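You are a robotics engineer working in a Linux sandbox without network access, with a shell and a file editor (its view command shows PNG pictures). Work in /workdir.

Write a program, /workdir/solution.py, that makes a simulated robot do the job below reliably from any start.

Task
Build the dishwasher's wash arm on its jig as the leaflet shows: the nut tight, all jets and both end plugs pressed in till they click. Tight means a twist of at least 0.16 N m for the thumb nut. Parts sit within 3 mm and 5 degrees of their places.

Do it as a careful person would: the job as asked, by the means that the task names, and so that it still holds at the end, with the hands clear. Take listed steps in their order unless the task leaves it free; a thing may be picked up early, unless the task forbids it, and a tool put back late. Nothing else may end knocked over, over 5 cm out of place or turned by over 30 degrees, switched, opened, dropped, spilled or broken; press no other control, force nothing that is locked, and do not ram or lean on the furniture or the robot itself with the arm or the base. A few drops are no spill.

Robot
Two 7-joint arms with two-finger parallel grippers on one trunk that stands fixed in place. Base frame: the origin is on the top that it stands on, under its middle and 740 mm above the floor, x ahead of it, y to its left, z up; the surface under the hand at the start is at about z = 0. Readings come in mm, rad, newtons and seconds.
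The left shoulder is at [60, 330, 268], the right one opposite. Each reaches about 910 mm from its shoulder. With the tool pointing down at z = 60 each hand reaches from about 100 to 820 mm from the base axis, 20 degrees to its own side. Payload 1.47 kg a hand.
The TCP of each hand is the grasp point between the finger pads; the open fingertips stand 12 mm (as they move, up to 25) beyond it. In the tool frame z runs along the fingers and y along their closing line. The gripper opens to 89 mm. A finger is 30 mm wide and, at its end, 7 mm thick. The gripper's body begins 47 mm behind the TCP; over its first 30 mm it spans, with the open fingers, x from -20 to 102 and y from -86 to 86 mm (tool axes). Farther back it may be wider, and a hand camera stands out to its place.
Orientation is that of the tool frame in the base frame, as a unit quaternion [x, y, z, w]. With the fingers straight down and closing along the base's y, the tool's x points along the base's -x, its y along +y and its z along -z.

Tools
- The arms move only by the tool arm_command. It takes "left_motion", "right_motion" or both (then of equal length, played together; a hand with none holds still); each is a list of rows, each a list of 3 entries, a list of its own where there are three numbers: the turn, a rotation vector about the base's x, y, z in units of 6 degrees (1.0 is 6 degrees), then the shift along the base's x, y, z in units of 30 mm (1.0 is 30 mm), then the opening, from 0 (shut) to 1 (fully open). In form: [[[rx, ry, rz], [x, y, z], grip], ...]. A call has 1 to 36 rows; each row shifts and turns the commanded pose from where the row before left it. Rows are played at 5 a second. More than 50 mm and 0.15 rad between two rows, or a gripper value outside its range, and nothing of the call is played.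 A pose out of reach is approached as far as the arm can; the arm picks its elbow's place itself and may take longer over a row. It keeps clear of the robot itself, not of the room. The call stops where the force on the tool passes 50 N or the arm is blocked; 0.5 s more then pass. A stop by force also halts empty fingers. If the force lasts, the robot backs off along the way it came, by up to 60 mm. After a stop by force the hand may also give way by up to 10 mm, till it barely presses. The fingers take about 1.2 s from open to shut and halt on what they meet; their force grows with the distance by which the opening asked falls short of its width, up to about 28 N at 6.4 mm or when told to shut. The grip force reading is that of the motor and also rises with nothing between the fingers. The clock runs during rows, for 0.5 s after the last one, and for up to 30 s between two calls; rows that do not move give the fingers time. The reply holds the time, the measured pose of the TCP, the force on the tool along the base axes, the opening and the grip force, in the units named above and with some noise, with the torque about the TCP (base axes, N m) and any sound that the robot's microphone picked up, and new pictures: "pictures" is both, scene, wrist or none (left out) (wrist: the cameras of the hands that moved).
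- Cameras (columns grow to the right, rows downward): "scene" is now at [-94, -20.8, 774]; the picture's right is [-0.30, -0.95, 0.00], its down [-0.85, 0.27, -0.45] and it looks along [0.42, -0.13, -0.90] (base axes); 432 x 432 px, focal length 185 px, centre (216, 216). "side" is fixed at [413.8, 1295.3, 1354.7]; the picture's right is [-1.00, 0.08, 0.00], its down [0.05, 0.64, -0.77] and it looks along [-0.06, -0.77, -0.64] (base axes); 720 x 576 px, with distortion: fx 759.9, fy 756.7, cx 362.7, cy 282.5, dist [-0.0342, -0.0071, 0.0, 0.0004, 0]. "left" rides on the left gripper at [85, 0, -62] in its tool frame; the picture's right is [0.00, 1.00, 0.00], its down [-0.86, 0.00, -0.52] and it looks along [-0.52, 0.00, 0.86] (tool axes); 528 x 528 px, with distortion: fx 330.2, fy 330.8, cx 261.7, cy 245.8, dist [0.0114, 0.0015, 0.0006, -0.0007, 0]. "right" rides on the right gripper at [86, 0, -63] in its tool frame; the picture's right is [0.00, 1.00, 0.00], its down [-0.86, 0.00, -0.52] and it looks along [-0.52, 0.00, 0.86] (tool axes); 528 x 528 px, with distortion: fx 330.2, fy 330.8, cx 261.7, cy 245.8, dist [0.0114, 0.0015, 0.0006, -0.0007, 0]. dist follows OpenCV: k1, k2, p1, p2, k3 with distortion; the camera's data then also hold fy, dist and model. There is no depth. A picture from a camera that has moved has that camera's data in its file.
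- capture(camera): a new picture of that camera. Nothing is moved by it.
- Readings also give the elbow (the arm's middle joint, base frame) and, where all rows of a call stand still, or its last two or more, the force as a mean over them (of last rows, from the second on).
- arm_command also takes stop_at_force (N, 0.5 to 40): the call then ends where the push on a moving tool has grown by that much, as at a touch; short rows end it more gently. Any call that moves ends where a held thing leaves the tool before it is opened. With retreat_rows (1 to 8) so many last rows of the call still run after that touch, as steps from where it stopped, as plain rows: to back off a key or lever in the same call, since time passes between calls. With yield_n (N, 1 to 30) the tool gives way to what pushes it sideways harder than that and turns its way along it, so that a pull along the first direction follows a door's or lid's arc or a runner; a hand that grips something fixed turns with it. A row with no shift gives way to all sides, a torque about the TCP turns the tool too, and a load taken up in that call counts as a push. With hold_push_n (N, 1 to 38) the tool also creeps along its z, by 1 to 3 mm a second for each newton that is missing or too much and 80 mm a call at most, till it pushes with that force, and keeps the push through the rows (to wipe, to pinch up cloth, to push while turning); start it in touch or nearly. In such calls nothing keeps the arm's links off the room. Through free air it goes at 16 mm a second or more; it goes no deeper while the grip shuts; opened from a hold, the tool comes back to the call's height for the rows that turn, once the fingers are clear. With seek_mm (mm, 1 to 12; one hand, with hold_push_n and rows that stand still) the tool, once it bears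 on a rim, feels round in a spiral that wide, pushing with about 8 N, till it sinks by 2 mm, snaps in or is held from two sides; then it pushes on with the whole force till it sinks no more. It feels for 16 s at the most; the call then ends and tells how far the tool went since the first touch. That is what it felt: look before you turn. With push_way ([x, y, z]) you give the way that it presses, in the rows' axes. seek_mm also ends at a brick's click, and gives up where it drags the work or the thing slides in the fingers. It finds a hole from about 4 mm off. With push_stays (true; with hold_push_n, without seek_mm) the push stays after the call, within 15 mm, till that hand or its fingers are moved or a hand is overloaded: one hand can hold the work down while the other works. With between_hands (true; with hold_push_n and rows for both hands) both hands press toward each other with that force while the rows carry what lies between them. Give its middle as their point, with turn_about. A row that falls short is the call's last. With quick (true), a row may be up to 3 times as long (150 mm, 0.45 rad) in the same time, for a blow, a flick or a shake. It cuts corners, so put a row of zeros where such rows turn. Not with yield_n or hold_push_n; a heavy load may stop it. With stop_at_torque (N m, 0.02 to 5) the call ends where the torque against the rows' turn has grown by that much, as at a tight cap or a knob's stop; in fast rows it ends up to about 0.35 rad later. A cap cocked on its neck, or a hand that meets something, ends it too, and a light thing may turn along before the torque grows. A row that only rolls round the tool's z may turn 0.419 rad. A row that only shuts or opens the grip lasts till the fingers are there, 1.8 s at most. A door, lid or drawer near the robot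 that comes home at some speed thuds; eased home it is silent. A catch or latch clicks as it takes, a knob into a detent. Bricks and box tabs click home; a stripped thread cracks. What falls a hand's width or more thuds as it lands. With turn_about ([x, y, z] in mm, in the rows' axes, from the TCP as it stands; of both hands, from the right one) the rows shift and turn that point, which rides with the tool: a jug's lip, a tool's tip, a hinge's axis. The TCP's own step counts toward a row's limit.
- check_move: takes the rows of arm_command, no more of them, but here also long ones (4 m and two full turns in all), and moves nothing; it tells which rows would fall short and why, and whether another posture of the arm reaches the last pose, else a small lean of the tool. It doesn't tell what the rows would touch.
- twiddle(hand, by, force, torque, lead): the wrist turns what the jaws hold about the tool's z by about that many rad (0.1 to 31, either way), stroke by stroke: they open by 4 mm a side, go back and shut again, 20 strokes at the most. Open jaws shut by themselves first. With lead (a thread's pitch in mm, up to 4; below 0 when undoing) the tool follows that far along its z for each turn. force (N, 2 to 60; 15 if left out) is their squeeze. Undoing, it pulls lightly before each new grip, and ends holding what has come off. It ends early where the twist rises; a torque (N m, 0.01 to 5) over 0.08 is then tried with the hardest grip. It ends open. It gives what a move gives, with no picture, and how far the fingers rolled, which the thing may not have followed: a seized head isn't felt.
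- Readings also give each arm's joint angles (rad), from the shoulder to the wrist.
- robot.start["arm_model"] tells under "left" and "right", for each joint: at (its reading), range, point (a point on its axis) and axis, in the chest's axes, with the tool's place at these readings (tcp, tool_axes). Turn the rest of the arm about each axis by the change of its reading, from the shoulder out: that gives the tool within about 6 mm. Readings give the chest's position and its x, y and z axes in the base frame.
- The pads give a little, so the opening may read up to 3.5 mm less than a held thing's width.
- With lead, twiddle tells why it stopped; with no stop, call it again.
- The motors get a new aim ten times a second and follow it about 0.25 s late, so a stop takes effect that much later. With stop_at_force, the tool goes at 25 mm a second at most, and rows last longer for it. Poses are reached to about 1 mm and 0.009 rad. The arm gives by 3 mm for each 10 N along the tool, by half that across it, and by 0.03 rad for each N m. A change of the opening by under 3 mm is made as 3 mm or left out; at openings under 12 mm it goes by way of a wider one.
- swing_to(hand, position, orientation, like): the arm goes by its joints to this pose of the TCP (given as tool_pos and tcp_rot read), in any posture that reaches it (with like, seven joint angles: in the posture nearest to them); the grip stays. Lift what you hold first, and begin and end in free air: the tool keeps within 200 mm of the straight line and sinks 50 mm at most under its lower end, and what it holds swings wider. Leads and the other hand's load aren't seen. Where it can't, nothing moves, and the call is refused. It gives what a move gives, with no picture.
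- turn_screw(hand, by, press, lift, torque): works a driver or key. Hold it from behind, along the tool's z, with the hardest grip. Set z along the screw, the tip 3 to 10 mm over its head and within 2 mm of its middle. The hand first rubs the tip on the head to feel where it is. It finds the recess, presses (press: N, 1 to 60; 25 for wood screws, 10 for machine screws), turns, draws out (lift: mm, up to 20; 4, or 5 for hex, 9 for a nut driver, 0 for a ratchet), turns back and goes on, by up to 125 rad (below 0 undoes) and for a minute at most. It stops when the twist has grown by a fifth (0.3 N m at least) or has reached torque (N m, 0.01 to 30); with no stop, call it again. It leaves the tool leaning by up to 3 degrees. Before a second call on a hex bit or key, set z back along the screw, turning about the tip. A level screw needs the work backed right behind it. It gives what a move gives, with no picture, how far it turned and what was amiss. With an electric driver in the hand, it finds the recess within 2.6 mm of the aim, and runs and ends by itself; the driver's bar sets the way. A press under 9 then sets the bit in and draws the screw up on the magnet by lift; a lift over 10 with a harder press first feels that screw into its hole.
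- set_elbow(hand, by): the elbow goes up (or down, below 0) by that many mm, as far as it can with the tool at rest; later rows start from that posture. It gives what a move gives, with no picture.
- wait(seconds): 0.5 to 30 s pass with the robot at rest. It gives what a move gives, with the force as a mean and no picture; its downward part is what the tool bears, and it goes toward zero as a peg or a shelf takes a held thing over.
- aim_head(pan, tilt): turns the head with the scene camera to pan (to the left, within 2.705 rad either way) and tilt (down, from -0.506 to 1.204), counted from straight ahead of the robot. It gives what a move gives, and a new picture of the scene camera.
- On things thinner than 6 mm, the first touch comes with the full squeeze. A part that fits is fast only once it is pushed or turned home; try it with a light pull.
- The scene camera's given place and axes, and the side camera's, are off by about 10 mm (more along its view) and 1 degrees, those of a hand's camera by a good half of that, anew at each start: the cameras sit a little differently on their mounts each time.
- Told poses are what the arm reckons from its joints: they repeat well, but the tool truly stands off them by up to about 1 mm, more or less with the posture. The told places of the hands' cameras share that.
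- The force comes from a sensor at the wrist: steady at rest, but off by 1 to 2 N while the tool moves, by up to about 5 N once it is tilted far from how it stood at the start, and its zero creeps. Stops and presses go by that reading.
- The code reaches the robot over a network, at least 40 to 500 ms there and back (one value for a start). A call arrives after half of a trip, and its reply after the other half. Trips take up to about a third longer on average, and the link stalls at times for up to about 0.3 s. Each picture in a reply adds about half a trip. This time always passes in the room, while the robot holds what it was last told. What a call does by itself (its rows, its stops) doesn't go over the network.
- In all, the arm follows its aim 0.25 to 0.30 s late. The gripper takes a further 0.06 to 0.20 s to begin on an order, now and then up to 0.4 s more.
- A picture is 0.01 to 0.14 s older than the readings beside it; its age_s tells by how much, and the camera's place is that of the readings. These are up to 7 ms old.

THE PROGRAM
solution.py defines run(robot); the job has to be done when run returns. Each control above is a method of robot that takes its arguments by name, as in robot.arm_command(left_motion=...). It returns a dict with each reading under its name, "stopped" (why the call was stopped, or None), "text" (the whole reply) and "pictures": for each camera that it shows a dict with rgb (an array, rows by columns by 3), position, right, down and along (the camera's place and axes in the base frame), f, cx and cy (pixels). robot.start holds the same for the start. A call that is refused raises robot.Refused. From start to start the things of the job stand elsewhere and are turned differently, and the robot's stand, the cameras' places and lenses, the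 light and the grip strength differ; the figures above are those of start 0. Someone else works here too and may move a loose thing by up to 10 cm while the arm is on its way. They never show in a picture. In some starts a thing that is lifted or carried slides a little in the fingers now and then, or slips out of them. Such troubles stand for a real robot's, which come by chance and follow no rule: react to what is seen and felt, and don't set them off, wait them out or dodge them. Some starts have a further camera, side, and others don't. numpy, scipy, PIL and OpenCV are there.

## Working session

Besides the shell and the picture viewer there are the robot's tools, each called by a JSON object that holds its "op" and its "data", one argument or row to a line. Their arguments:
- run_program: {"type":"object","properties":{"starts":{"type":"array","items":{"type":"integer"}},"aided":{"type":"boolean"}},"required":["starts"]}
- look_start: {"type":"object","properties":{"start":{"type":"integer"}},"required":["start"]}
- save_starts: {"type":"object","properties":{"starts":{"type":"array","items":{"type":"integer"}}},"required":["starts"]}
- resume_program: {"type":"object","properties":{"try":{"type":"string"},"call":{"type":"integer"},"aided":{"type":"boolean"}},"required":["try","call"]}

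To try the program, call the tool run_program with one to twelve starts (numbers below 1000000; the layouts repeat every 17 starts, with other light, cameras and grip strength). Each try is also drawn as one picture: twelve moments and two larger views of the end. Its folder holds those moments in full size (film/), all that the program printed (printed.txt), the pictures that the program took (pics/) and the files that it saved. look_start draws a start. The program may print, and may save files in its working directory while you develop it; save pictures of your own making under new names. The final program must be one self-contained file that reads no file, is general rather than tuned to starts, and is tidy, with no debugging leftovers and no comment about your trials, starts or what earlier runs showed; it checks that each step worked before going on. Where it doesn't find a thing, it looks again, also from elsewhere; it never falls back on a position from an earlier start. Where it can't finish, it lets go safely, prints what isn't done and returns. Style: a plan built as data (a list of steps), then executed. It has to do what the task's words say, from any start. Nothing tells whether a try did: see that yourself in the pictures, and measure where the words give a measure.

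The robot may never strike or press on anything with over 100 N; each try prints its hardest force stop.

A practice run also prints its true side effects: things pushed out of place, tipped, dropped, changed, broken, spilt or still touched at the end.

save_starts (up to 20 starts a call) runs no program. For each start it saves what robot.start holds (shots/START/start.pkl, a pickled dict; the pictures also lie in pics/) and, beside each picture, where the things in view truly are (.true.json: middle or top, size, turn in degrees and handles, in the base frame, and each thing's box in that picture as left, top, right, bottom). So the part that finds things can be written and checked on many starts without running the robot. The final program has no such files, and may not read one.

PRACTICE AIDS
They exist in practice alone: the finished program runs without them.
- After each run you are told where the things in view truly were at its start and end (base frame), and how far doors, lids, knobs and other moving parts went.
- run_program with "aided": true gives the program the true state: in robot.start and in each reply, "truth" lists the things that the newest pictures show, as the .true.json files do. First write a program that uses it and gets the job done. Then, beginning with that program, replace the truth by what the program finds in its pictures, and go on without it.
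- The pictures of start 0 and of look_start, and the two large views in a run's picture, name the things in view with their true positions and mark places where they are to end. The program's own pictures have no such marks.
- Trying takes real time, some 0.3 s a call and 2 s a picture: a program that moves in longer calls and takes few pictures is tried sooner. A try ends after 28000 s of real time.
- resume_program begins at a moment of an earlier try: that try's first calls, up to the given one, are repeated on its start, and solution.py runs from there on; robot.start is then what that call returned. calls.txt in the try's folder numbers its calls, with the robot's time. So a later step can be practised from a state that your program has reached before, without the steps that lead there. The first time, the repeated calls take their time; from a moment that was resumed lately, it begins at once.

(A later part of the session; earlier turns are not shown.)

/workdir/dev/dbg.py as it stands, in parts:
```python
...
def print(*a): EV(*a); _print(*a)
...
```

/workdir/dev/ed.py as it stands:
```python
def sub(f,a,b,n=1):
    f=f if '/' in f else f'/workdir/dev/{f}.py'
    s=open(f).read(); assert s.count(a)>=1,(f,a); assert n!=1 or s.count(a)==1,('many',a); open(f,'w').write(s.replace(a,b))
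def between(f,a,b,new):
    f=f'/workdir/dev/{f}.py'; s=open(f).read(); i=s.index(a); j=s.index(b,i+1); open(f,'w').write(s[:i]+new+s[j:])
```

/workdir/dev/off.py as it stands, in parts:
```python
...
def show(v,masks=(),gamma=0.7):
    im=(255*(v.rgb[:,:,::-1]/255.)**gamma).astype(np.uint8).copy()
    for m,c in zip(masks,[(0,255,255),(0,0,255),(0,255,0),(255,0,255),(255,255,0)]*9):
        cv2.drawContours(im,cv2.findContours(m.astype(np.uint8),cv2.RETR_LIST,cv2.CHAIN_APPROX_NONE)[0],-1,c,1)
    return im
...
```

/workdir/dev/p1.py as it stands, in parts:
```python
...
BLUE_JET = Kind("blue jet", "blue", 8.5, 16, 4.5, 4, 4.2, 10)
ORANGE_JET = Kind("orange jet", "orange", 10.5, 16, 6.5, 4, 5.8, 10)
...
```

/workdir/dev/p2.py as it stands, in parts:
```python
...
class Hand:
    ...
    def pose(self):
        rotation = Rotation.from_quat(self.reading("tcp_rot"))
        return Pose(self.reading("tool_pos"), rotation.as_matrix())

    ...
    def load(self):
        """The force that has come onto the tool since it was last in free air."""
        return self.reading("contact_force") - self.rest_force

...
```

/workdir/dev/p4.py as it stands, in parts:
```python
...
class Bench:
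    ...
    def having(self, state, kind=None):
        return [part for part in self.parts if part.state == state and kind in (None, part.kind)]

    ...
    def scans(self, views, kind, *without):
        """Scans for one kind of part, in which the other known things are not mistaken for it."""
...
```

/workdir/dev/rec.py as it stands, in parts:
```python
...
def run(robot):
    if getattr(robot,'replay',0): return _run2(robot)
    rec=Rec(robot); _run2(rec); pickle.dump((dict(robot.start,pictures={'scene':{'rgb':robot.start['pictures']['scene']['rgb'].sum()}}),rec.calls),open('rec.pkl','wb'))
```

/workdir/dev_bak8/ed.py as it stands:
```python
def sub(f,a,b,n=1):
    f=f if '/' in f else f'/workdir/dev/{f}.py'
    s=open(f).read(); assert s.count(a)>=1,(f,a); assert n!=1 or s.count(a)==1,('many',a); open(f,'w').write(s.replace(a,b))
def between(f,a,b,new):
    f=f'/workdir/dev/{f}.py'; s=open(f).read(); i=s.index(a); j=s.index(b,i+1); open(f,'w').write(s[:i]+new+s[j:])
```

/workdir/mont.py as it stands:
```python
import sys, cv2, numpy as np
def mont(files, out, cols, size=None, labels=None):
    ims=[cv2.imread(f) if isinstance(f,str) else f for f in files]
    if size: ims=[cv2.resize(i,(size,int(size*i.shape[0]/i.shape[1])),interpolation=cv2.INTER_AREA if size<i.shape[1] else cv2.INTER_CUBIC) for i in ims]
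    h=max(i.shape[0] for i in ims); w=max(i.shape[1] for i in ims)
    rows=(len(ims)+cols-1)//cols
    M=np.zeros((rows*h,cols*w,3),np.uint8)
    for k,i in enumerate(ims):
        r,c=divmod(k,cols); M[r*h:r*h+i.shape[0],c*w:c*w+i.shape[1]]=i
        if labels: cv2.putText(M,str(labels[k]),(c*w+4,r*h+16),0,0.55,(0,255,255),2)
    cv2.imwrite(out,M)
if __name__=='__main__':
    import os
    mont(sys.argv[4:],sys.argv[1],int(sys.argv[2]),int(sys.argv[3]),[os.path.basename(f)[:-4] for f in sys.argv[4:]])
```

{"op": "run_program", "data": {
  "starts": [44,46,53,55,60,61],
  "aided": true
}}

```text
start 44: the program ran to its end; ended at 965 s after 589 calls; force stops 0; side effects: none; picture: runs/028_start44/film.png
truly, at the start (base frame, mm): wash arm middle [213.0, -230.0, 12.0], turned -93.0 degrees; bearing ring middle [170.0, 29.0, 5.0], turned -56.0 degrees; bearing ring middle [277.0, 16.0, 5.0], turned -149.0 degrees; blue jet middle [249.0, -468.0, 19.0], turned -90.0 degrees; blue jet middle [293.0, -512.0, 19.0], turned -90.0 degrees; blue jet middle [337.0, -468.0, 19.0], turned -90.0 degrees; blue jet middle [337.0, -512.0, 19.0], turned -90.0 degrees; blue jet middle [381.0, -468.0, 19.0], turned -90.0 degrees; blue jet middle [249.0, -512.0, 19.0], turned -90.0 degrees; orange jet middle [293.0, -468.0, 19.0], turned -90.0 degrees; orange jet middle [381.0, -512.0, 19.0], turned -90.0 degrees; end plug middle [426.0, 75.0, 10.0], turned -100.0 degrees; end plug middle [493.0, 64.0, 10.0], turned -92.0 degrees; thumb nut middle [233.0, 81.0, 9.0], turned 56.0 degrees; wash arm leaflet middle [539.0, -221.0, 133.0], turned -90.0 degrees
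truly, at the end (base frame, mm): wash arm middle [330.0, -199.0, 51.0], turned -90.0 degrees; bearing ring middle [330.0, -200.0, 68.0], turned -55.0 degrees; blue jet middle [331.0, -276.0, 66.0], turned -69.0 degrees; blue jet middle [330.0, -241.0, 66.0], turned -29.0 degrees; blue jet middle [331.0, -311.0, 66.0], turned -89.0 degrees; orange jet middle [331.0, -351.0, 66.0], turned -89.0 degrees; end plug middle [329.0, -5.0, 51.0], turned -180.0 degrees; end plug middle [331.0, -394.0, 51.0], turned 0.0 degrees; thumb nut middle [330.0, -200.0, 82.0], turned 62.0 degrees; pan support middle [345.0, 300.0, 31.0], turned -70.0 degrees; spill ring middle [345.0, 459.0, 9.0], turned -90.0 degrees; wash arm leaflet middle [539.0, -221.0, 133.0], turned -90.0 degrees; small burner head middle [178.0, 390.0, 13.0], turned 75.0 degrees; large burner cap middle [178.0, 480.0, 8.0], turned -90.0 degrees
blue jet at 112 mm: the blue jet slipped out
blue jet at 112 mm: the blue jet has moved
blue jet at 112 mm: the fingers missed the blue jet
end plug at 190 mm: the end plug slipped out
The wash arm is built.

start 46: the program ran to its end; ended at 1286 s after 657 calls; force stops 0; side effects: none; picture: runs/028_start46/film.png
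truly, at the start (base frame, mm): wash arm middle [246.0, -266.0, 12.0], turned 101.0 degrees; bearing ring middle [73.0, -106.0, 5.0], turned 88.0 degrees; bearing ring middle [436.0, 1.0, 5.0], turned 66.0 degrees; blue jet middle [299.0, -518.0, 19.0], turned -90.0 degrees; blue jet middle [343.0, -562.0, 19.0], turned -90.0 degrees; blue jet middle [387.0, -518.0, 19.0], turned -90.0 degrees; blue jet middle [387.0, -562.0, 19.0], turned -90.0 degrees; blue jet middle [431.0, -518.0, 19.0], turned -90.0 degrees; blue jet middle [299.0, -562.0, 19.0], turned -90.0 degrees; orange jet middle [343.0, -518.0, 19.0], turned -90.0 degrees; orange jet middle [431.0, -562.0, 19.0], turned -90.0 degrees; end plug middle [363.0, -42.0, 10.0], turned -123.0 degrees; end plug middle [460.0, 86.0, 10.0], turned -86.0 degrees; thumb nut middle [451.0, -122.0, 9.0], turned -125.0 degrees; wash arm leaflet middle [604.0, -248.0, 133.0], turned -86.0 degrees; pan support middle [395.0, 250.0, 31.0], turned -70.0 degrees
truly, at the end (base frame, mm): wash arm middle [380.0, -251.0, 51.0], turned 90.0 degrees; bearing ring middle [380.0, -250.0, 68.0], turned -5.0 degrees; bearing ring middle [380.0, -250.0, 35.0], turned 65.0 degrees; blue jet middle [380.0, -209.0, 66.0], turned 4.0 degrees; blue jet middle [379.0, -328.0, 66.0], turned -91.0 degrees; blue jet middle [381.0, -139.0, 66.0], turned 179.0 degrees; blue jet middle [380.0, -293.0, 66.0], turned -31.0 degrees; blue jet middle [381.0, -174.0, 66.0], turned -90.0 degrees; blue jet middle [379.0, -363.0, 66.0], turned -90.0 degrees; orange jet middle [509.0, -444.0, 13.0], turned -85.0 degrees; orange jet middle [431.0, -562.0, 19.0], turned -90.0 degrees; end plug middle [363.0, -42.0, 10.0], turned -123.0 degrees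; end plug middle [460.0, 86.0, 10.0], turned -86.0 degrees; thumb nut middle [380.0, -250.0, 82.0], turned -47.0 degrees; spill ring middle [395.0, 409.0, 9.0], turned -90.0 degrees; pan support middle [395.0, 250.0, 31.0], turned -70.0 degrees
upper ring: the fingers missed the bearing ring
blue jet at 42 mm: the blue jet slipped out
blue jet at 42 mm: the blue jet is not where it was
orange jet at 152 mm: the orange jet slipped out
orange jet at 152 mm: the orange jet is not where it was
orange jet at 152 mm: the orange jet is not where it was
orange jet at 152 mm: the orange jet is not where it was
orange jet at 152 mm: the orange jet is not where it was
orange jet at 152 mm: the orange jet is not where it was
orange jet at 152 mm: the orange jet is not where it was
orange jet at 152 mm: the orange jet is not where it was
orange jet at 152 mm: the orange jet is not where it was
orange jet at 152 mm: the orange jet is not where it was
orange jet at 152 mm: the orange jet is not where it was
orange jet at 152 mm: the orange jet is not where it was
orange jet at 152 mm: the orange jet is not where it was
orange jet at 152 mm: the orange jet is not where it was
orange jet at 152 mm: the orange jet is not where it was
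Not done: orange jet at 152 mm, orange jet at -152 mm, end plug at 190 mm, end plug at -190 mm

start 53: the program ran to its end; ended at 976 s after 519 calls; force stops 0; side effects: none; picture: runs/028_start53/film.png
truly, at the start (base frame, mm): wash arm middle [206.0, -242.0, 12.0], turned 85.0 degrees; bearing ring middle [394.0, 52.0, 5.0], turned 98.0 degrees; bearing ring middle [214.0, 38.0, 5.0], turned -173.0 degrees; blue jet middle [299.0, -518.0, 19.0], turned -90.0 degrees; blue jet middle [343.0, -562.0, 19.0], turned -90.0 degrees; blue jet middle [387.0, -518.0, 19.0], turned -90.0 degrees; blue jet middle [387.0, -562.0, 19.0], turned -90.0 degrees; blue jet middle [431.0, -518.0, 19.0], turned -90.0 degrees; blue jet middle [299.0, -562.0, 19.0], turned -90.0 degrees; orange jet middle [343.0, -518.0, 19.0], turned -90.0 degrees; orange jet middle [431.0, -562.0, 19.0], turned -90.0 degrees; end plug middle [535.0, -31.0, 10.0], turned -146.0 degrees; end plug middle [445.0, 15.0, 10.0], turned -99.0 degrees; thumb nut middle [292.0, -71.0, 9.0], turned -148.0 degrees; pan support middle [395.0, 250.0, 31.0], turned -70.0 degrees; wash arm leaflet middle [586.0, -311.0, 133.0], turned -92.0 degrees
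truly, at the end (base frame, mm): wash arm middle [381.0, -250.0, 51.0], turned 90.0 degrees; bearing ring middle [380.0, -250.0, 68.0], turned -172.0 degrees; blue jet middle [381.0, -208.0, 66.0], turned -1.0 degrees; blue jet middle [380.0, -327.0, 66.0], turned -91.0 degrees; blue jet middle [381.0, -138.0, 66.0], turned -180.0 degrees; blue jet middle [381.0, -292.0, 66.0], turned -30.0 degrees; blue jet middle [381.0, -173.0, 66.0], turned -90.0 degrees; blue jet middle [566.0, -528.0, 9.0], turned -90.0 degrees; orange jet middle [343.0, -518.0, 19.0], turned -90.0 degrees; orange jet middle [431.0, -562.0, 19.0], turned -90.0 degrees; end plug middle [535.0, -31.0, 10.0], turned -146.0 degrees; end plug middle [445.0, 15.0, 10.0], turned -99.0 degrees; thumb nut middle [380.0, -250.0, 82.0], turned 172.0 degrees; spill ring middle [395.0, 409.0, 9.0], turned -90.0 degrees; wash arm leaflet middle [586.0, -311.0, 133.0], turned -92.0 degrees; pan support middle [395.0, 250.0, 31.0], turned -70.0 degrees
lower ring: the bearing ring slipped out
wash arm: the wash arm slipped out
blue jet at -112 mm: the blue jet slipped out
blue jet at -112 mm: a blue jet is nowhere to be seen
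Not done: blue jet at -112 mm, orange jet at 152 mm, orange jet at -152 mm, end plug at 190 mm, end plug at -190 mm

start 55: the program ran to its end; ended at 322 s after 263 calls; force stops 0; side effects: none; picture: runs/028_start55/film.png
truly, at the start (base frame, mm): wash arm middle [227.0, -214.0, 12.0], turned -93.0 degrees; bearing ring middle [132.0, -15.0, 5.0], turned 121.0 degrees; bearing ring middle [325.0, 42.0, 5.0], turned 10.0 degrees; blue jet middle [249.0, -468.0, 19.0], turned -90.0 degrees; blue jet middle [293.0, -512.0, 19.0], turned -90.0 degrees; blue jet middle [337.0, -468.0, 19.0], turned -90.0 degrees; blue jet middle [337.0, -512.0, 19.0], turned -90.0 degrees; blue jet middle [381.0, -468.0, 19.0], turned -90.0 degrees; blue jet middle [249.0, -512.0, 19.0], turned -90.0 degrees; orange jet middle [293.0, -468.0, 19.0], turned -90.0 degrees; orange jet middle [381.0, -512.0, 19.0], turned -90.0 degrees; end plug middle [473.0, 90.0, 10.0], turned -85.0 degrees; end plug middle [402.0, 176.0, 10.0], turned -103.0 degrees; thumb nut middle [425.0, -139.0, 9.0], turned -126.0 degrees; wash arm leaflet middle [571.0, -198.0, 133.0], turned -92.0 degrees
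truly, at the end (base frame, mm): wash arm middle [258.0, -205.0, 12.0], turned -92.0 degrees; bearing ring middle [132.0, -15.0, 5.0], turned 121.0 degrees; bearing ring middle [330.0, -200.0, 35.0], turned 16.0 degrees; blue jet middle [249.0, -468.0, 19.0], turned -90.0 degrees; blue jet middle [293.0, -512.0, 19.0], turned -90.0 degrees; blue jet middle [337.0, -468.0, 19.0], turned -90.0 degrees; blue jet middle [337.0, -512.0, 19.0], turned -90.0 degrees; blue jet middle [381.0, -468.0, 19.0], turned -90.0 degrees; blue jet middle [249.0, -512.0, 19.0], turned -90.0 degrees; orange jet middle [293.0, -468.0, 19.0], turned -90.0 degrees; orange jet middle [381.0, -512.0, 19.0], turned -90.0 degrees; end plug middle [473.0, 90.0, 10.0], turned -85.0 degrees; end plug middle [391.0, 141.0, 10.0], turned -120.0 degrees; thumb nut middle [425.0, -139.0, 9.0], turned -126.0 degrees; pan support middle [345.0, 300.0, 31.0], turned -70.0 degrees; spill ring middle [345.0, 459.0, 9.0], turned -90.0 degrees
wash arm: the wash arm slipped out
wash arm: a wash arm is nowhere to be seen
Not done: wash arm, upper ring, thumb nut, measure the wash arm's holes, find the jets, blue jet at 112 mm, blue jet at 77 mm, blue jet at 42 mm, blue jet at -42 mm, blue jet at -77 mm, blue jet at -112 mm, orange jet at 152 mm, orange jet at -152 mm, end plug at 190 mm, end plug at -190 mm

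start 60: the program ran to its end; ended at 860 s after 539 calls; force stops 0; side effects: none; picture: runs/028_start60/film.png
truly, at the start (base frame, mm): wash arm middle [268.0, -238.0, 12.0], turned -81.0 degrees; bearing ring middle [416.0, 47.0, 5.0], turned -102.0 degrees; bearing ring middle [240.0, 2.0, 5.0], turned 35.0 degrees; blue jet middle [299.0, -468.0, 19.0], turned -90.0 degrees; blue jet middle [343.0, -512.0, 19.0], turned -90.0 degrees; blue jet middle [387.0, -468.0, 19.0], turned -90.0 degrees; blue jet middle [387.0, -512.0, 19.0], turned -90.0 degrees; blue jet middle [431.0, -468.0, 19.0], turned -90.0 degrees; blue jet middle [299.0, -512.0, 19.0], turned -90.0 degrees; orange jet middle [343.0, -468.0, 19.0], turned -90.0 degrees; orange jet middle [431.0, -512.0, 19.0], turned -90.0 degrees; end plug middle [400.0, -20.0, 10.0], turned -104.0 degrees; end plug middle [420.0, 160.0, 10.0], turned -25.0 degrees; thumb nut middle [649.0, 71.0, 9.0], turned -114.0 degrees; wash arm leaflet middle [581.0, -251.0, 133.0], turned -92.0 degrees
truly, at the end (base frame, mm): wash arm middle [380.0, -199.0, 51.0], turned -90.0 degrees; bearing ring middle [380.0, -200.0, 68.0], turned -101.0 degrees; bearing ring middle [380.0, -200.0, 35.0], turned 22.0 degrees; blue jet middle [380.0, -157.0, 66.0], turned 155.0 degrees; blue jet middle [380.0, -87.0, 66.0], turned 179.0 degrees; blue jet middle [379.0, -311.0, 66.0], turned -91.0 degrees; orange jet middle [380.0, -47.0, 66.0], turned -90.0 degrees; orange jet middle [379.0, -351.0, 66.0], turned -90.0 degrees; end plug middle [381.0, -5.0, 51.0], turned 0.0 degrees; end plug middle [379.0, -394.0, 51.0], turned 0.0 degrees; thumb nut middle [380.0, -200.0, 82.0], turned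 -116.0 degrees; pan support middle [395.0, 300.0, 31.0], turned -70.0 degrees; spill ring middle [395.0, 459.0, 9.0], turned -90.0 degrees; small burner head middle [228.0, 390.0, 13.0], turned 75.0 degrees; wash arm leaflet middle [581.0, -251.0, 133.0], turned -92.0 degrees; large burner cap middle [228.0, 480.0, 8.0], turned -90.0 degrees
clear the way for the wash arm: the end plug slipped out
lower ring: the bearing ring slipped out
wash arm: the wash arm slipped out
thumb nut: the fingers missed the thumb nut
blue jet at 42 mm: the blue jet slipped out
The wash arm is built.

start 61: the program ran to its end; ended at 977 s after 599 calls; force stops 0; side effects: none; picture: runs/028_start61/film.png
truly, at the start (base frame, mm): wash arm middle [213.0, -230.0, 12.0], turned -93.0 degrees; bearing ring middle [170.0, 29.0, 5.0], turned -56.0 degrees; bearing ring middle [277.0, 16.0, 5.0], turned -149.0 degrees; blue jet middle [249.0, -468.0, 19.0], turned -90.0 degrees; blue jet middle [293.0, -512.0, 19.0], turned -90.0 degrees; blue jet middle [337.0, -468.0, 19.0], turned -90.0 degrees; blue jet middle [337.0, -512.0, 19.0], turned -90.0 degrees; blue jet middle [381.0, -468.0, 19.0], turned -90.0 degrees; blue jet middle [249.0, -512.0, 19.0], turned -90.0 degrees; orange jet middle [293.0, -468.0, 19.0], turned -90.0 degrees; orange jet middle [381.0, -512.0, 19.0], turned -90.0 degrees; end plug middle [426.0, 75.0, 10.0], turned -100.0 degrees; end plug middle [493.0, 64.0, 10.0], turned -92.0 degrees; thumb nut middle [233.0, 81.0, 9.0], turned 56.0 degrees; wash arm leaflet middle [539.0, -221.0, 133.0], turned -90.0 degrees; pan support middle [345.0, 300.0, 31.0], turned -70.0 degrees
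truly, at the end (base frame, mm): wash arm middle [330.0, -199.0, 51.0], turned -90.0 degrees; bearing ring middle [330.0, -200.0, 68.0], turned 41.0 degrees; bearing ring middle [330.0, -200.0, 35.0], turned -150.0 degrees; blue jet middle [330.0, -157.0, 66.0], turned -120.0 degrees; blue jet middle [329.0, -276.0, 66.0], turned -90.0 degrees; blue jet middle [330.0, -87.0, 66.0], turned -179.0 degrees; blue jet middle [330.0, -241.0, 66.0], turned -30.0 degrees; blue jet middle [329.0, -311.0, 66.0], turned -90.0 degrees; orange jet middle [330.0, -47.0, 66.0], turned -30.0 degrees; orange jet middle [329.0, -351.0, 66.0], turned -90.0 degrees; end plug middle [330.0, -5.0, 51.0], turned 180.0 degrees; end plug middle [329.0, -394.0, 51.0], turned 0.0 degrees; thumb nut middle [330.0, -200.0, 82.0], turned 63.0 degrees; pan support middle [345.0, 300.0, 31.0], turned -70.0 degrees; spill ring middle [345.0, 459.0, 9.0], turned -90.0 degrees; wash arm leaflet middle [539.0, -221.0, 133.0], turned -90.0 degrees
upper ring: the fingers missed the bearing ring
upper ring: the bearing ring slipped out
blue jet at 42 mm: the blue jet slipped out
orange jet at 152 mm: the orange jet slipped out
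The wash arm is built.
```

```bash
cd /workdir; ls -la runs/028_start44/rec.pkl; (CODE=old python3 dev/replay.py 44 46 53 > v/r1.txt 2>&1 &  CODE=old python3 dev/replay.py 55 60 61 > v/r2.txt 2>&1; wait); cat v/r1.txt v/r2.txt | cut -c1-200
```

```text
Traceback (most recent call last):
  File "/workdir/dev/replay.py", line 35, in <module>
    fake=Fake(*pickle.load(open(f'/workdir/runs/{d}/rec.pkl','rb')))
                           ~~~~^^^^^^^^^^^^^^^^^^^^^^^^^^^^^^^^^^^
FileNotFoundError: [Errno 2] No such file or directory: '/workdir/runs/028_start44/rec.pkl'
Traceback (most recent call last):
  File "/workdir/dev/replay.py", line 35, in <module>
    fake=Fake(*pickle.load(open(f'/workdir/runs/{d}/rec.pkl','rb')))
                           ~~~~^^^^^^^^^^^^^^^^^^^^^^^^^^^^^^^^^^^
FileNotFoundError: [Errno 2] No such file or directory: '/workdir/runs/028_start55/rec.pkl'ls: cannot access 'runs/028_start44/rec.pkl': No such file or directory
```

```bash
cd /workdir && grep -A400 '== orange jet at 152' runs/028_start46/log.txt | grep -v '^#' | head -24 | cut -c1-150; echo; grep -A400 '== blue jet at -112' runs/028_start53/log.txt | grep -v '^#' | cut -c1-150 | uniq -c | head -20; grep -c capture runs/028_start53/log.txt; echo; grep -A400 '== wash arm' runs/028_start55/log.txt | grep -v '^#' | cut -c1-150 | uniq -c | head; python3 - <<'E'
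import pickle,glob
for f in sorted(glob.glob('/workdir/runs/028_start55/v*.pkl'))[-30::8]:
    r=pickle.load(open(f,'rb')); print(f[-8:],[ (t['centre'],t.get('tilt'),t.get('yaw')) for t in r['truth'] if t['name']=='wash arm'])
E
```

```text
== orange jet at 152 mm cpu 31
found orange jet 1 0.95[ 342.4 -517.2   16. ]
sight orange jet [ 342.4 -517.2   16. ] ax[0. 0. 1.] d[-0.2  0.   0. ] err[-0.6  0.8  0. ] tilt0 yaw-90.0
gripped orange jet  [ 342.4 -517.2   16. ] ax [0. 0. 1.] tool [89.8 -0.2 -0. ] w 20.9
!! INJECTED drop of orange jet at [ 454.6 -448.1   82.8]
!! orange jet at 152 mm: the orange jet slipped out
found orange jet 1 0.80[ 505.2 -443.8   16. ]
sight orange jet [ 505.2 -443.8   16. ] ax[ 0. -0. -1.] d[ 50.5   3.6 -39.4] err[-3.8  0.2  0. ] tilt107 yaw-85.0
found orange jet 2 0.88[ 512.  -443.9   10.5]
sight orange jet [ 512.  -443.9   10.5] ax[-1. -0.  0.] d[ 6.8 -0.1 -5.5] err[ 0.   0.  -2.5] tilt107 yaw-85.0
found orange jet 1
sight orange jet None
!! orange jet at 152 mm: the orange jet is not where it was
found orange jet 1 0.86[ 511.7 -443.6   10.5]
sight orange jet [ 511.7 -443.6   10.5] ax[-1. -0.  0.] d[-0.4  0.4  0. ] err[-0.3  0.3 -2.5] tilt107 yaw-85.0
found orange jet 2 0.88[ 511.8 -443.3   10.5]
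sight orange jet [ 511.8 -443.3   10.5] ax[-1.  -0.1  0. ] d[0.1 0.3 0. ] err[-0.2  0.4 -2.5] tilt107 yaw-85.0
found orange jet 1
sight orange jet None
!! orange jet at 152 mm: the orange jet is not where it was
found orange jet 1 0.88[ 512.4 -445.1   10.5]
sight orange jet [ 512.4 -445.1   10.5] ax[-1.   0.2  0. ] d[ 0.6 -1.9  0. ] err[ 0.5 -0.6 -2.5] tilt107 yaw-85.0
found orange jet 2 0.87[ 511.9 -443.5   10.5]
sight orange jet [ 511.9 -443.5   10.5] ax[-1.  -0.1  0. ] d[-0.5  1.6  0. ] err[-0.1  0.3 -2.5] tilt107 yaw-85.0

      1 == blue jet at -112 mm cpu 21
      1 found blue jet 1 0.94[ 298.7 -561.4   16. ]
      1 sight blue jet [ 298.7 -561.4   16. ] ax[0. 0. 1.] d[ 0.3 -0.3  0. ] err[-0.3  0.6  0. ] tilt0 yaw-90.0
      1 gripped blue jet  [ 298.7 -561.4   16. ] ax [0. 0. 1.] tool [90. -0.  0.] w 17.1
      1 !! INJECTED drop of blue jet at [ 455.3 -528.    83.6]
      1 !! blue jet at -112 mm: the blue jet slipped out
      1 found blue jet 1
      1 sight blue jet None
      1 found blue jet 1
      1 sight blue jet None
      1 found blue jet 1
      1 sight blue jet None
      1 found blue jet 1 0.57[ 568.3 -528.     8.5]
      1 sight blue jet None
      1 found blue jet 1 0.59[ 569.2 -528.3    8.5]
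      1 sight blue jet None
      1 found blue jet 1
      1 sight blue jet None
      1 found blue jet 1
      1 sight blue jet None
80

      1 == wash arm cpu 11
      1 adjust [7] [ 226.8 -212.8    0. ] -2.65 [-5.33  0.43 14.97 -0.14 -0.01  0.03] 0.12
      1 sight wash arm [ 226.8 -212.8    0. ] ax[0. 0. 1.] d[ 0.  -0.1  0. ] err[-0.2  1.2  0. ] tilt0 yaw-93.0
      1 gripped wash arm  [ 226.8 -212.8    0. ] ax [0. 0. 1.] tool [87.4  0.2 -0.1] w 54.0
      1 !! INJECTED drop of wash arm at [ 296.3 -204.   122.3]
      1 !! wash arm: the wash arm slipped out
     32 sight wash arm None
      1 !! wash arm: a wash arm is nowhere to be seen
      1 !! Not done: wash arm, upper ring, thumb nut, measure the wash arm's holes, find the jets, blue jet at 112 mm, blue jet at 77 mm, blue jet at 42 mm, b
v112.pkl [([258.0, -205.0, 12.0], 180, -92.0)]
v141.pkl [([258.0, -205.0, 12.0], 180, -92.0)]
v168.pkl [([258.0, -205.0, 12.0], 180, -92.0)]
v230.pkl [([258.0, -205.0, 12.0], 180, -92.0)]
```

```bash
cd /workdir && python3 - <<'E'
exec(open('/workdir/dev/ed.py').read())
sub('rec',"if getattr(robot,'replay',0):","if type(robot).__name__=='Fake':")
E
grep -A400 '== orange jet at 152' runs/028_start46/log.txt | grep -B2 'sight orange jet None' | grep capture | head -2;  grep -A400 '== blue jet at -112' runs/028_start53/log.txt | grep -B1 'found blue jet 1' | grep capture | head -9 | tr '\n' ' '; cat dev/off.py | head -40; cat pv.py
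```

```text
#432 capture camera=right
#450 capture camera=right
#309 capture camera=right #322 capture camera=right #326 capture camera=right #330 capture camera=right #333 capture camera=right #336 capture camera=right #342 capture camera=right #346 capture camera=right #349 capture camera=right import sys,pickle,glob,time,os
sys.path.insert(0,'/workdir'); sys.path.insert(0,'/workdir/dev')
for f in ('p1','p2','p3','p4'): exec(compile(open(f'/workdir/dev/{f}.py').read(),f,'exec'))
from mont import mont
np.set_printoptions(precision=2,suppress=True,linewidth=170)
KINDS={k.name:k for k in (RING,NUT,PLUG,BLUE_JET,ORANGE_JET,WASH_ARM)}
def unplain(o):
    if isinstance(o,tuple) and len(o)==2 and isinstance(o[0],str):
        if o[0]=='Kind': return KINDS[o[1]]
        x=object.__new__(globals()[o[0]]); x.__dict__.update({k:unplain(v) for k,v in o[1].items()})
        if o[0]=='Solid': x.low,x.high=x.hull.min(0),x.hull.max(0)
        if o[0]=='Bench': x.arm=next(p for p in x.parts if p.kind is WASH_ARM)
        return x
    return [unplain(v) for v in o] if isinstance(o,list) else o
def load(run,n=None,mount=None):
    d=pickle.load(open(run if n is None else f'/workdir/runs/{run}/v{n:03d}.pkl','rb')); d['rgb']=cv2.imdecode(d['rgb'],1)
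    v=View(d,Pose(d['tool_pos'],Rotation.from_quat(d['tcp_rot']).as_matrix()),d['width'],d['mount'] if mount is None else mount)
    v.rgb=d['rgb']; v.truth=d.get('truth'); v.bench=unplain(d.get('bench')); v.mount=d['mount']; v.side=d['side']; return v
def show(v,masks=(),gamma=0.7):
    im=(255*(v.rgb[:,:,::-1]/255.)**gamma).astype(np.uint8).copy()
    for m,c in zip(masks,[(0,255,255),(0,0,255),(0,255,0),(255,0,255),(255,255,0)]*9):
        cv2.drawContours(im,cv2.findContours(m.astype(np.uint8),cv2.RETR_LIST,cv2.CHAIN_APPROX_NONE)[0],-1,c,1)
    return im
def crop(v,c,masks=(),r=50,z=4,gamma=0.6):
    x,y=np.clip(np.round(v.project(np.array(c,float))).astype(int),r,527-r)
    im=(255*(v.rgb[y-r:y+r,x-r:x+r,::-1]/255.)**gamma).astype(np.uint8); im=cv2.resize(im,None,fx=z,fy=z,interpolation=cv2.INTER_CUBIC)
    for m,col in zip(masks,[(0,255,255),(0,0,255),(255,0,0),(0,255,0)]):
        m=cv2.resize(m[y-r:y+r,x-r:x+r].astype(np.uint8),None,fx=z,fy=z,interpolation=cv2.INTER_NEAREST)
        cv2.drawContours(im,cv2.findContours(m,cv2.RETR_LIST,cv2.CHAIN_APPROX_NONE)[0],-1,col,1)
    return im
def true_pose(t):
    k=KINDS[t['name']]; c=np.array(t['centre'],float)
    R=turn_onto(UP,-heading(t['yaw']+90)) if k is PLUG else np.eye(3)
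    return Pose(c-R@k.middle,R)
import sys,pickle,cv2,numpy as np,glob
from mont import mont
cols=int(sys.argv[1]); size=int(sys.argv[2]); run=None; ims=[]; lab=[]
for a in sys.argv[3:]:
    if not a.isdigit(): run=a; continue
    d=pickle.load(open(f'runs/{run}/v{int(a):03d}.pkl','rb'))
    ims.append(cv2.rotate(cv2.imdecode(d['rgb'],1)[:,:,::-1].copy(),cv2.ROTATE_180)); lab.append(f'{run[-7:]} {a}')
mont(ims,'v/a.png',cols,size,lab)
```

```bash
cd /workdir && cat > dev/t26.py <<'E'
exec(open('/workdir/dev/off.py').read())
ims=[]
for run,n,kind in (('028_start46',432,ORANGE_JET),('028_start53',309,BLUE_JET),('028_start53',330,BLUE_JET),('028_start53',333,BLUE_JET)):
    v=load(run,n); b=v.bench
    part=[p for p in b.having('loose',kind)+b.having('lost',kind) if p.pose.p[0]>440][0]
    s=b.scans([v],kind,part)[0]
    ims.append(show(v,[s.blind,s.mask]))
mont(ims,'/workdir/v/a.png',2,528,list('abcd'))
E
python3 dev/t26.py
```

```text
Traceback (most recent call last):
  File "/workdir/dev/t26.py", line 5, in <module>
    part=[p for p in b.having('loose',kind)+b.having('lost',kind) if p.pose.p[0]>440][0]
         ~~~~~~~~~~~~~~~~~~~~~~~~~~~~~~~~~~~~~~~~~~~~~~~~~~~~~~~~~~~~~~~~~~~~~~~~~~~~^^^
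IndexError: list index out of range
```

View /workdir/v/a.png

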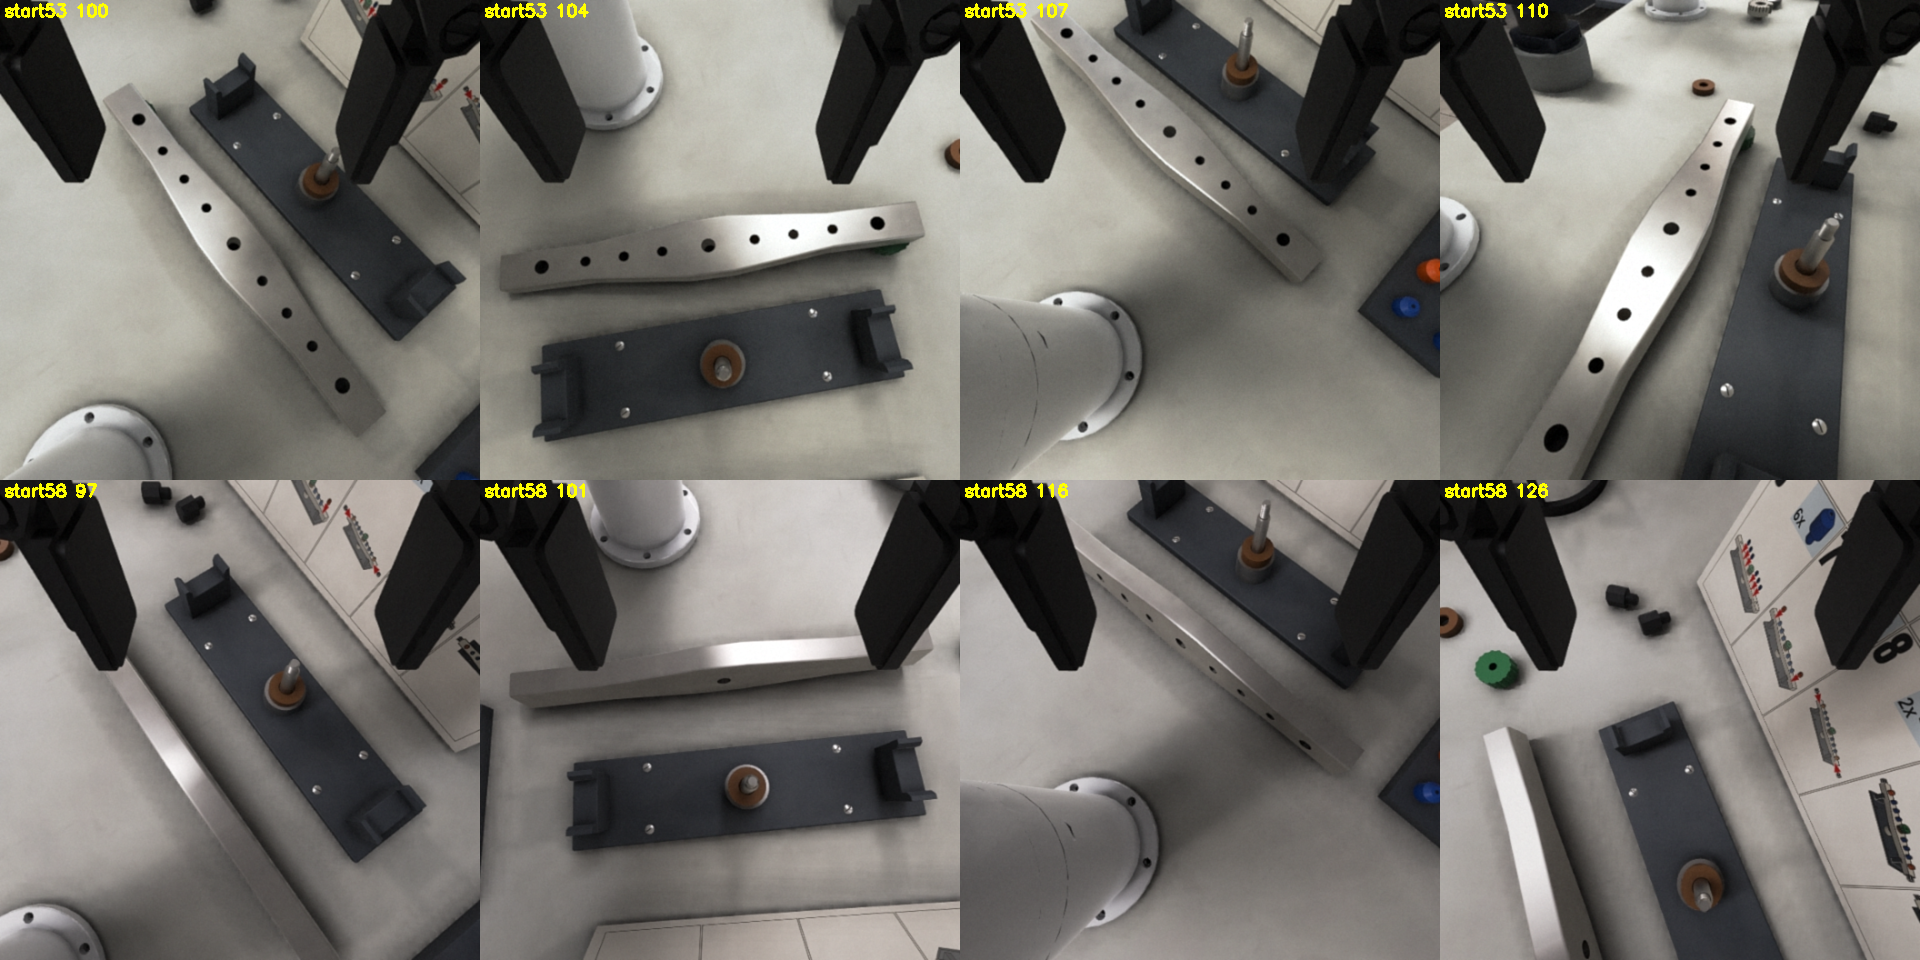

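```bash
cd /workdir && sed -i 's/part=\[p for p.*/part=max(b.having("loose",kind)+b.having("lost",kind),key=lambda p:p.pose.p[0]+1000*(p.state=="lost"))/' dev/t26.py && python3 dev/t26.py && python3 -c "
import cv2; i=cv2.imread('/workdir/v/a.png'); print(i.shape)"
```

```text
(1056, 1056, 3)
```

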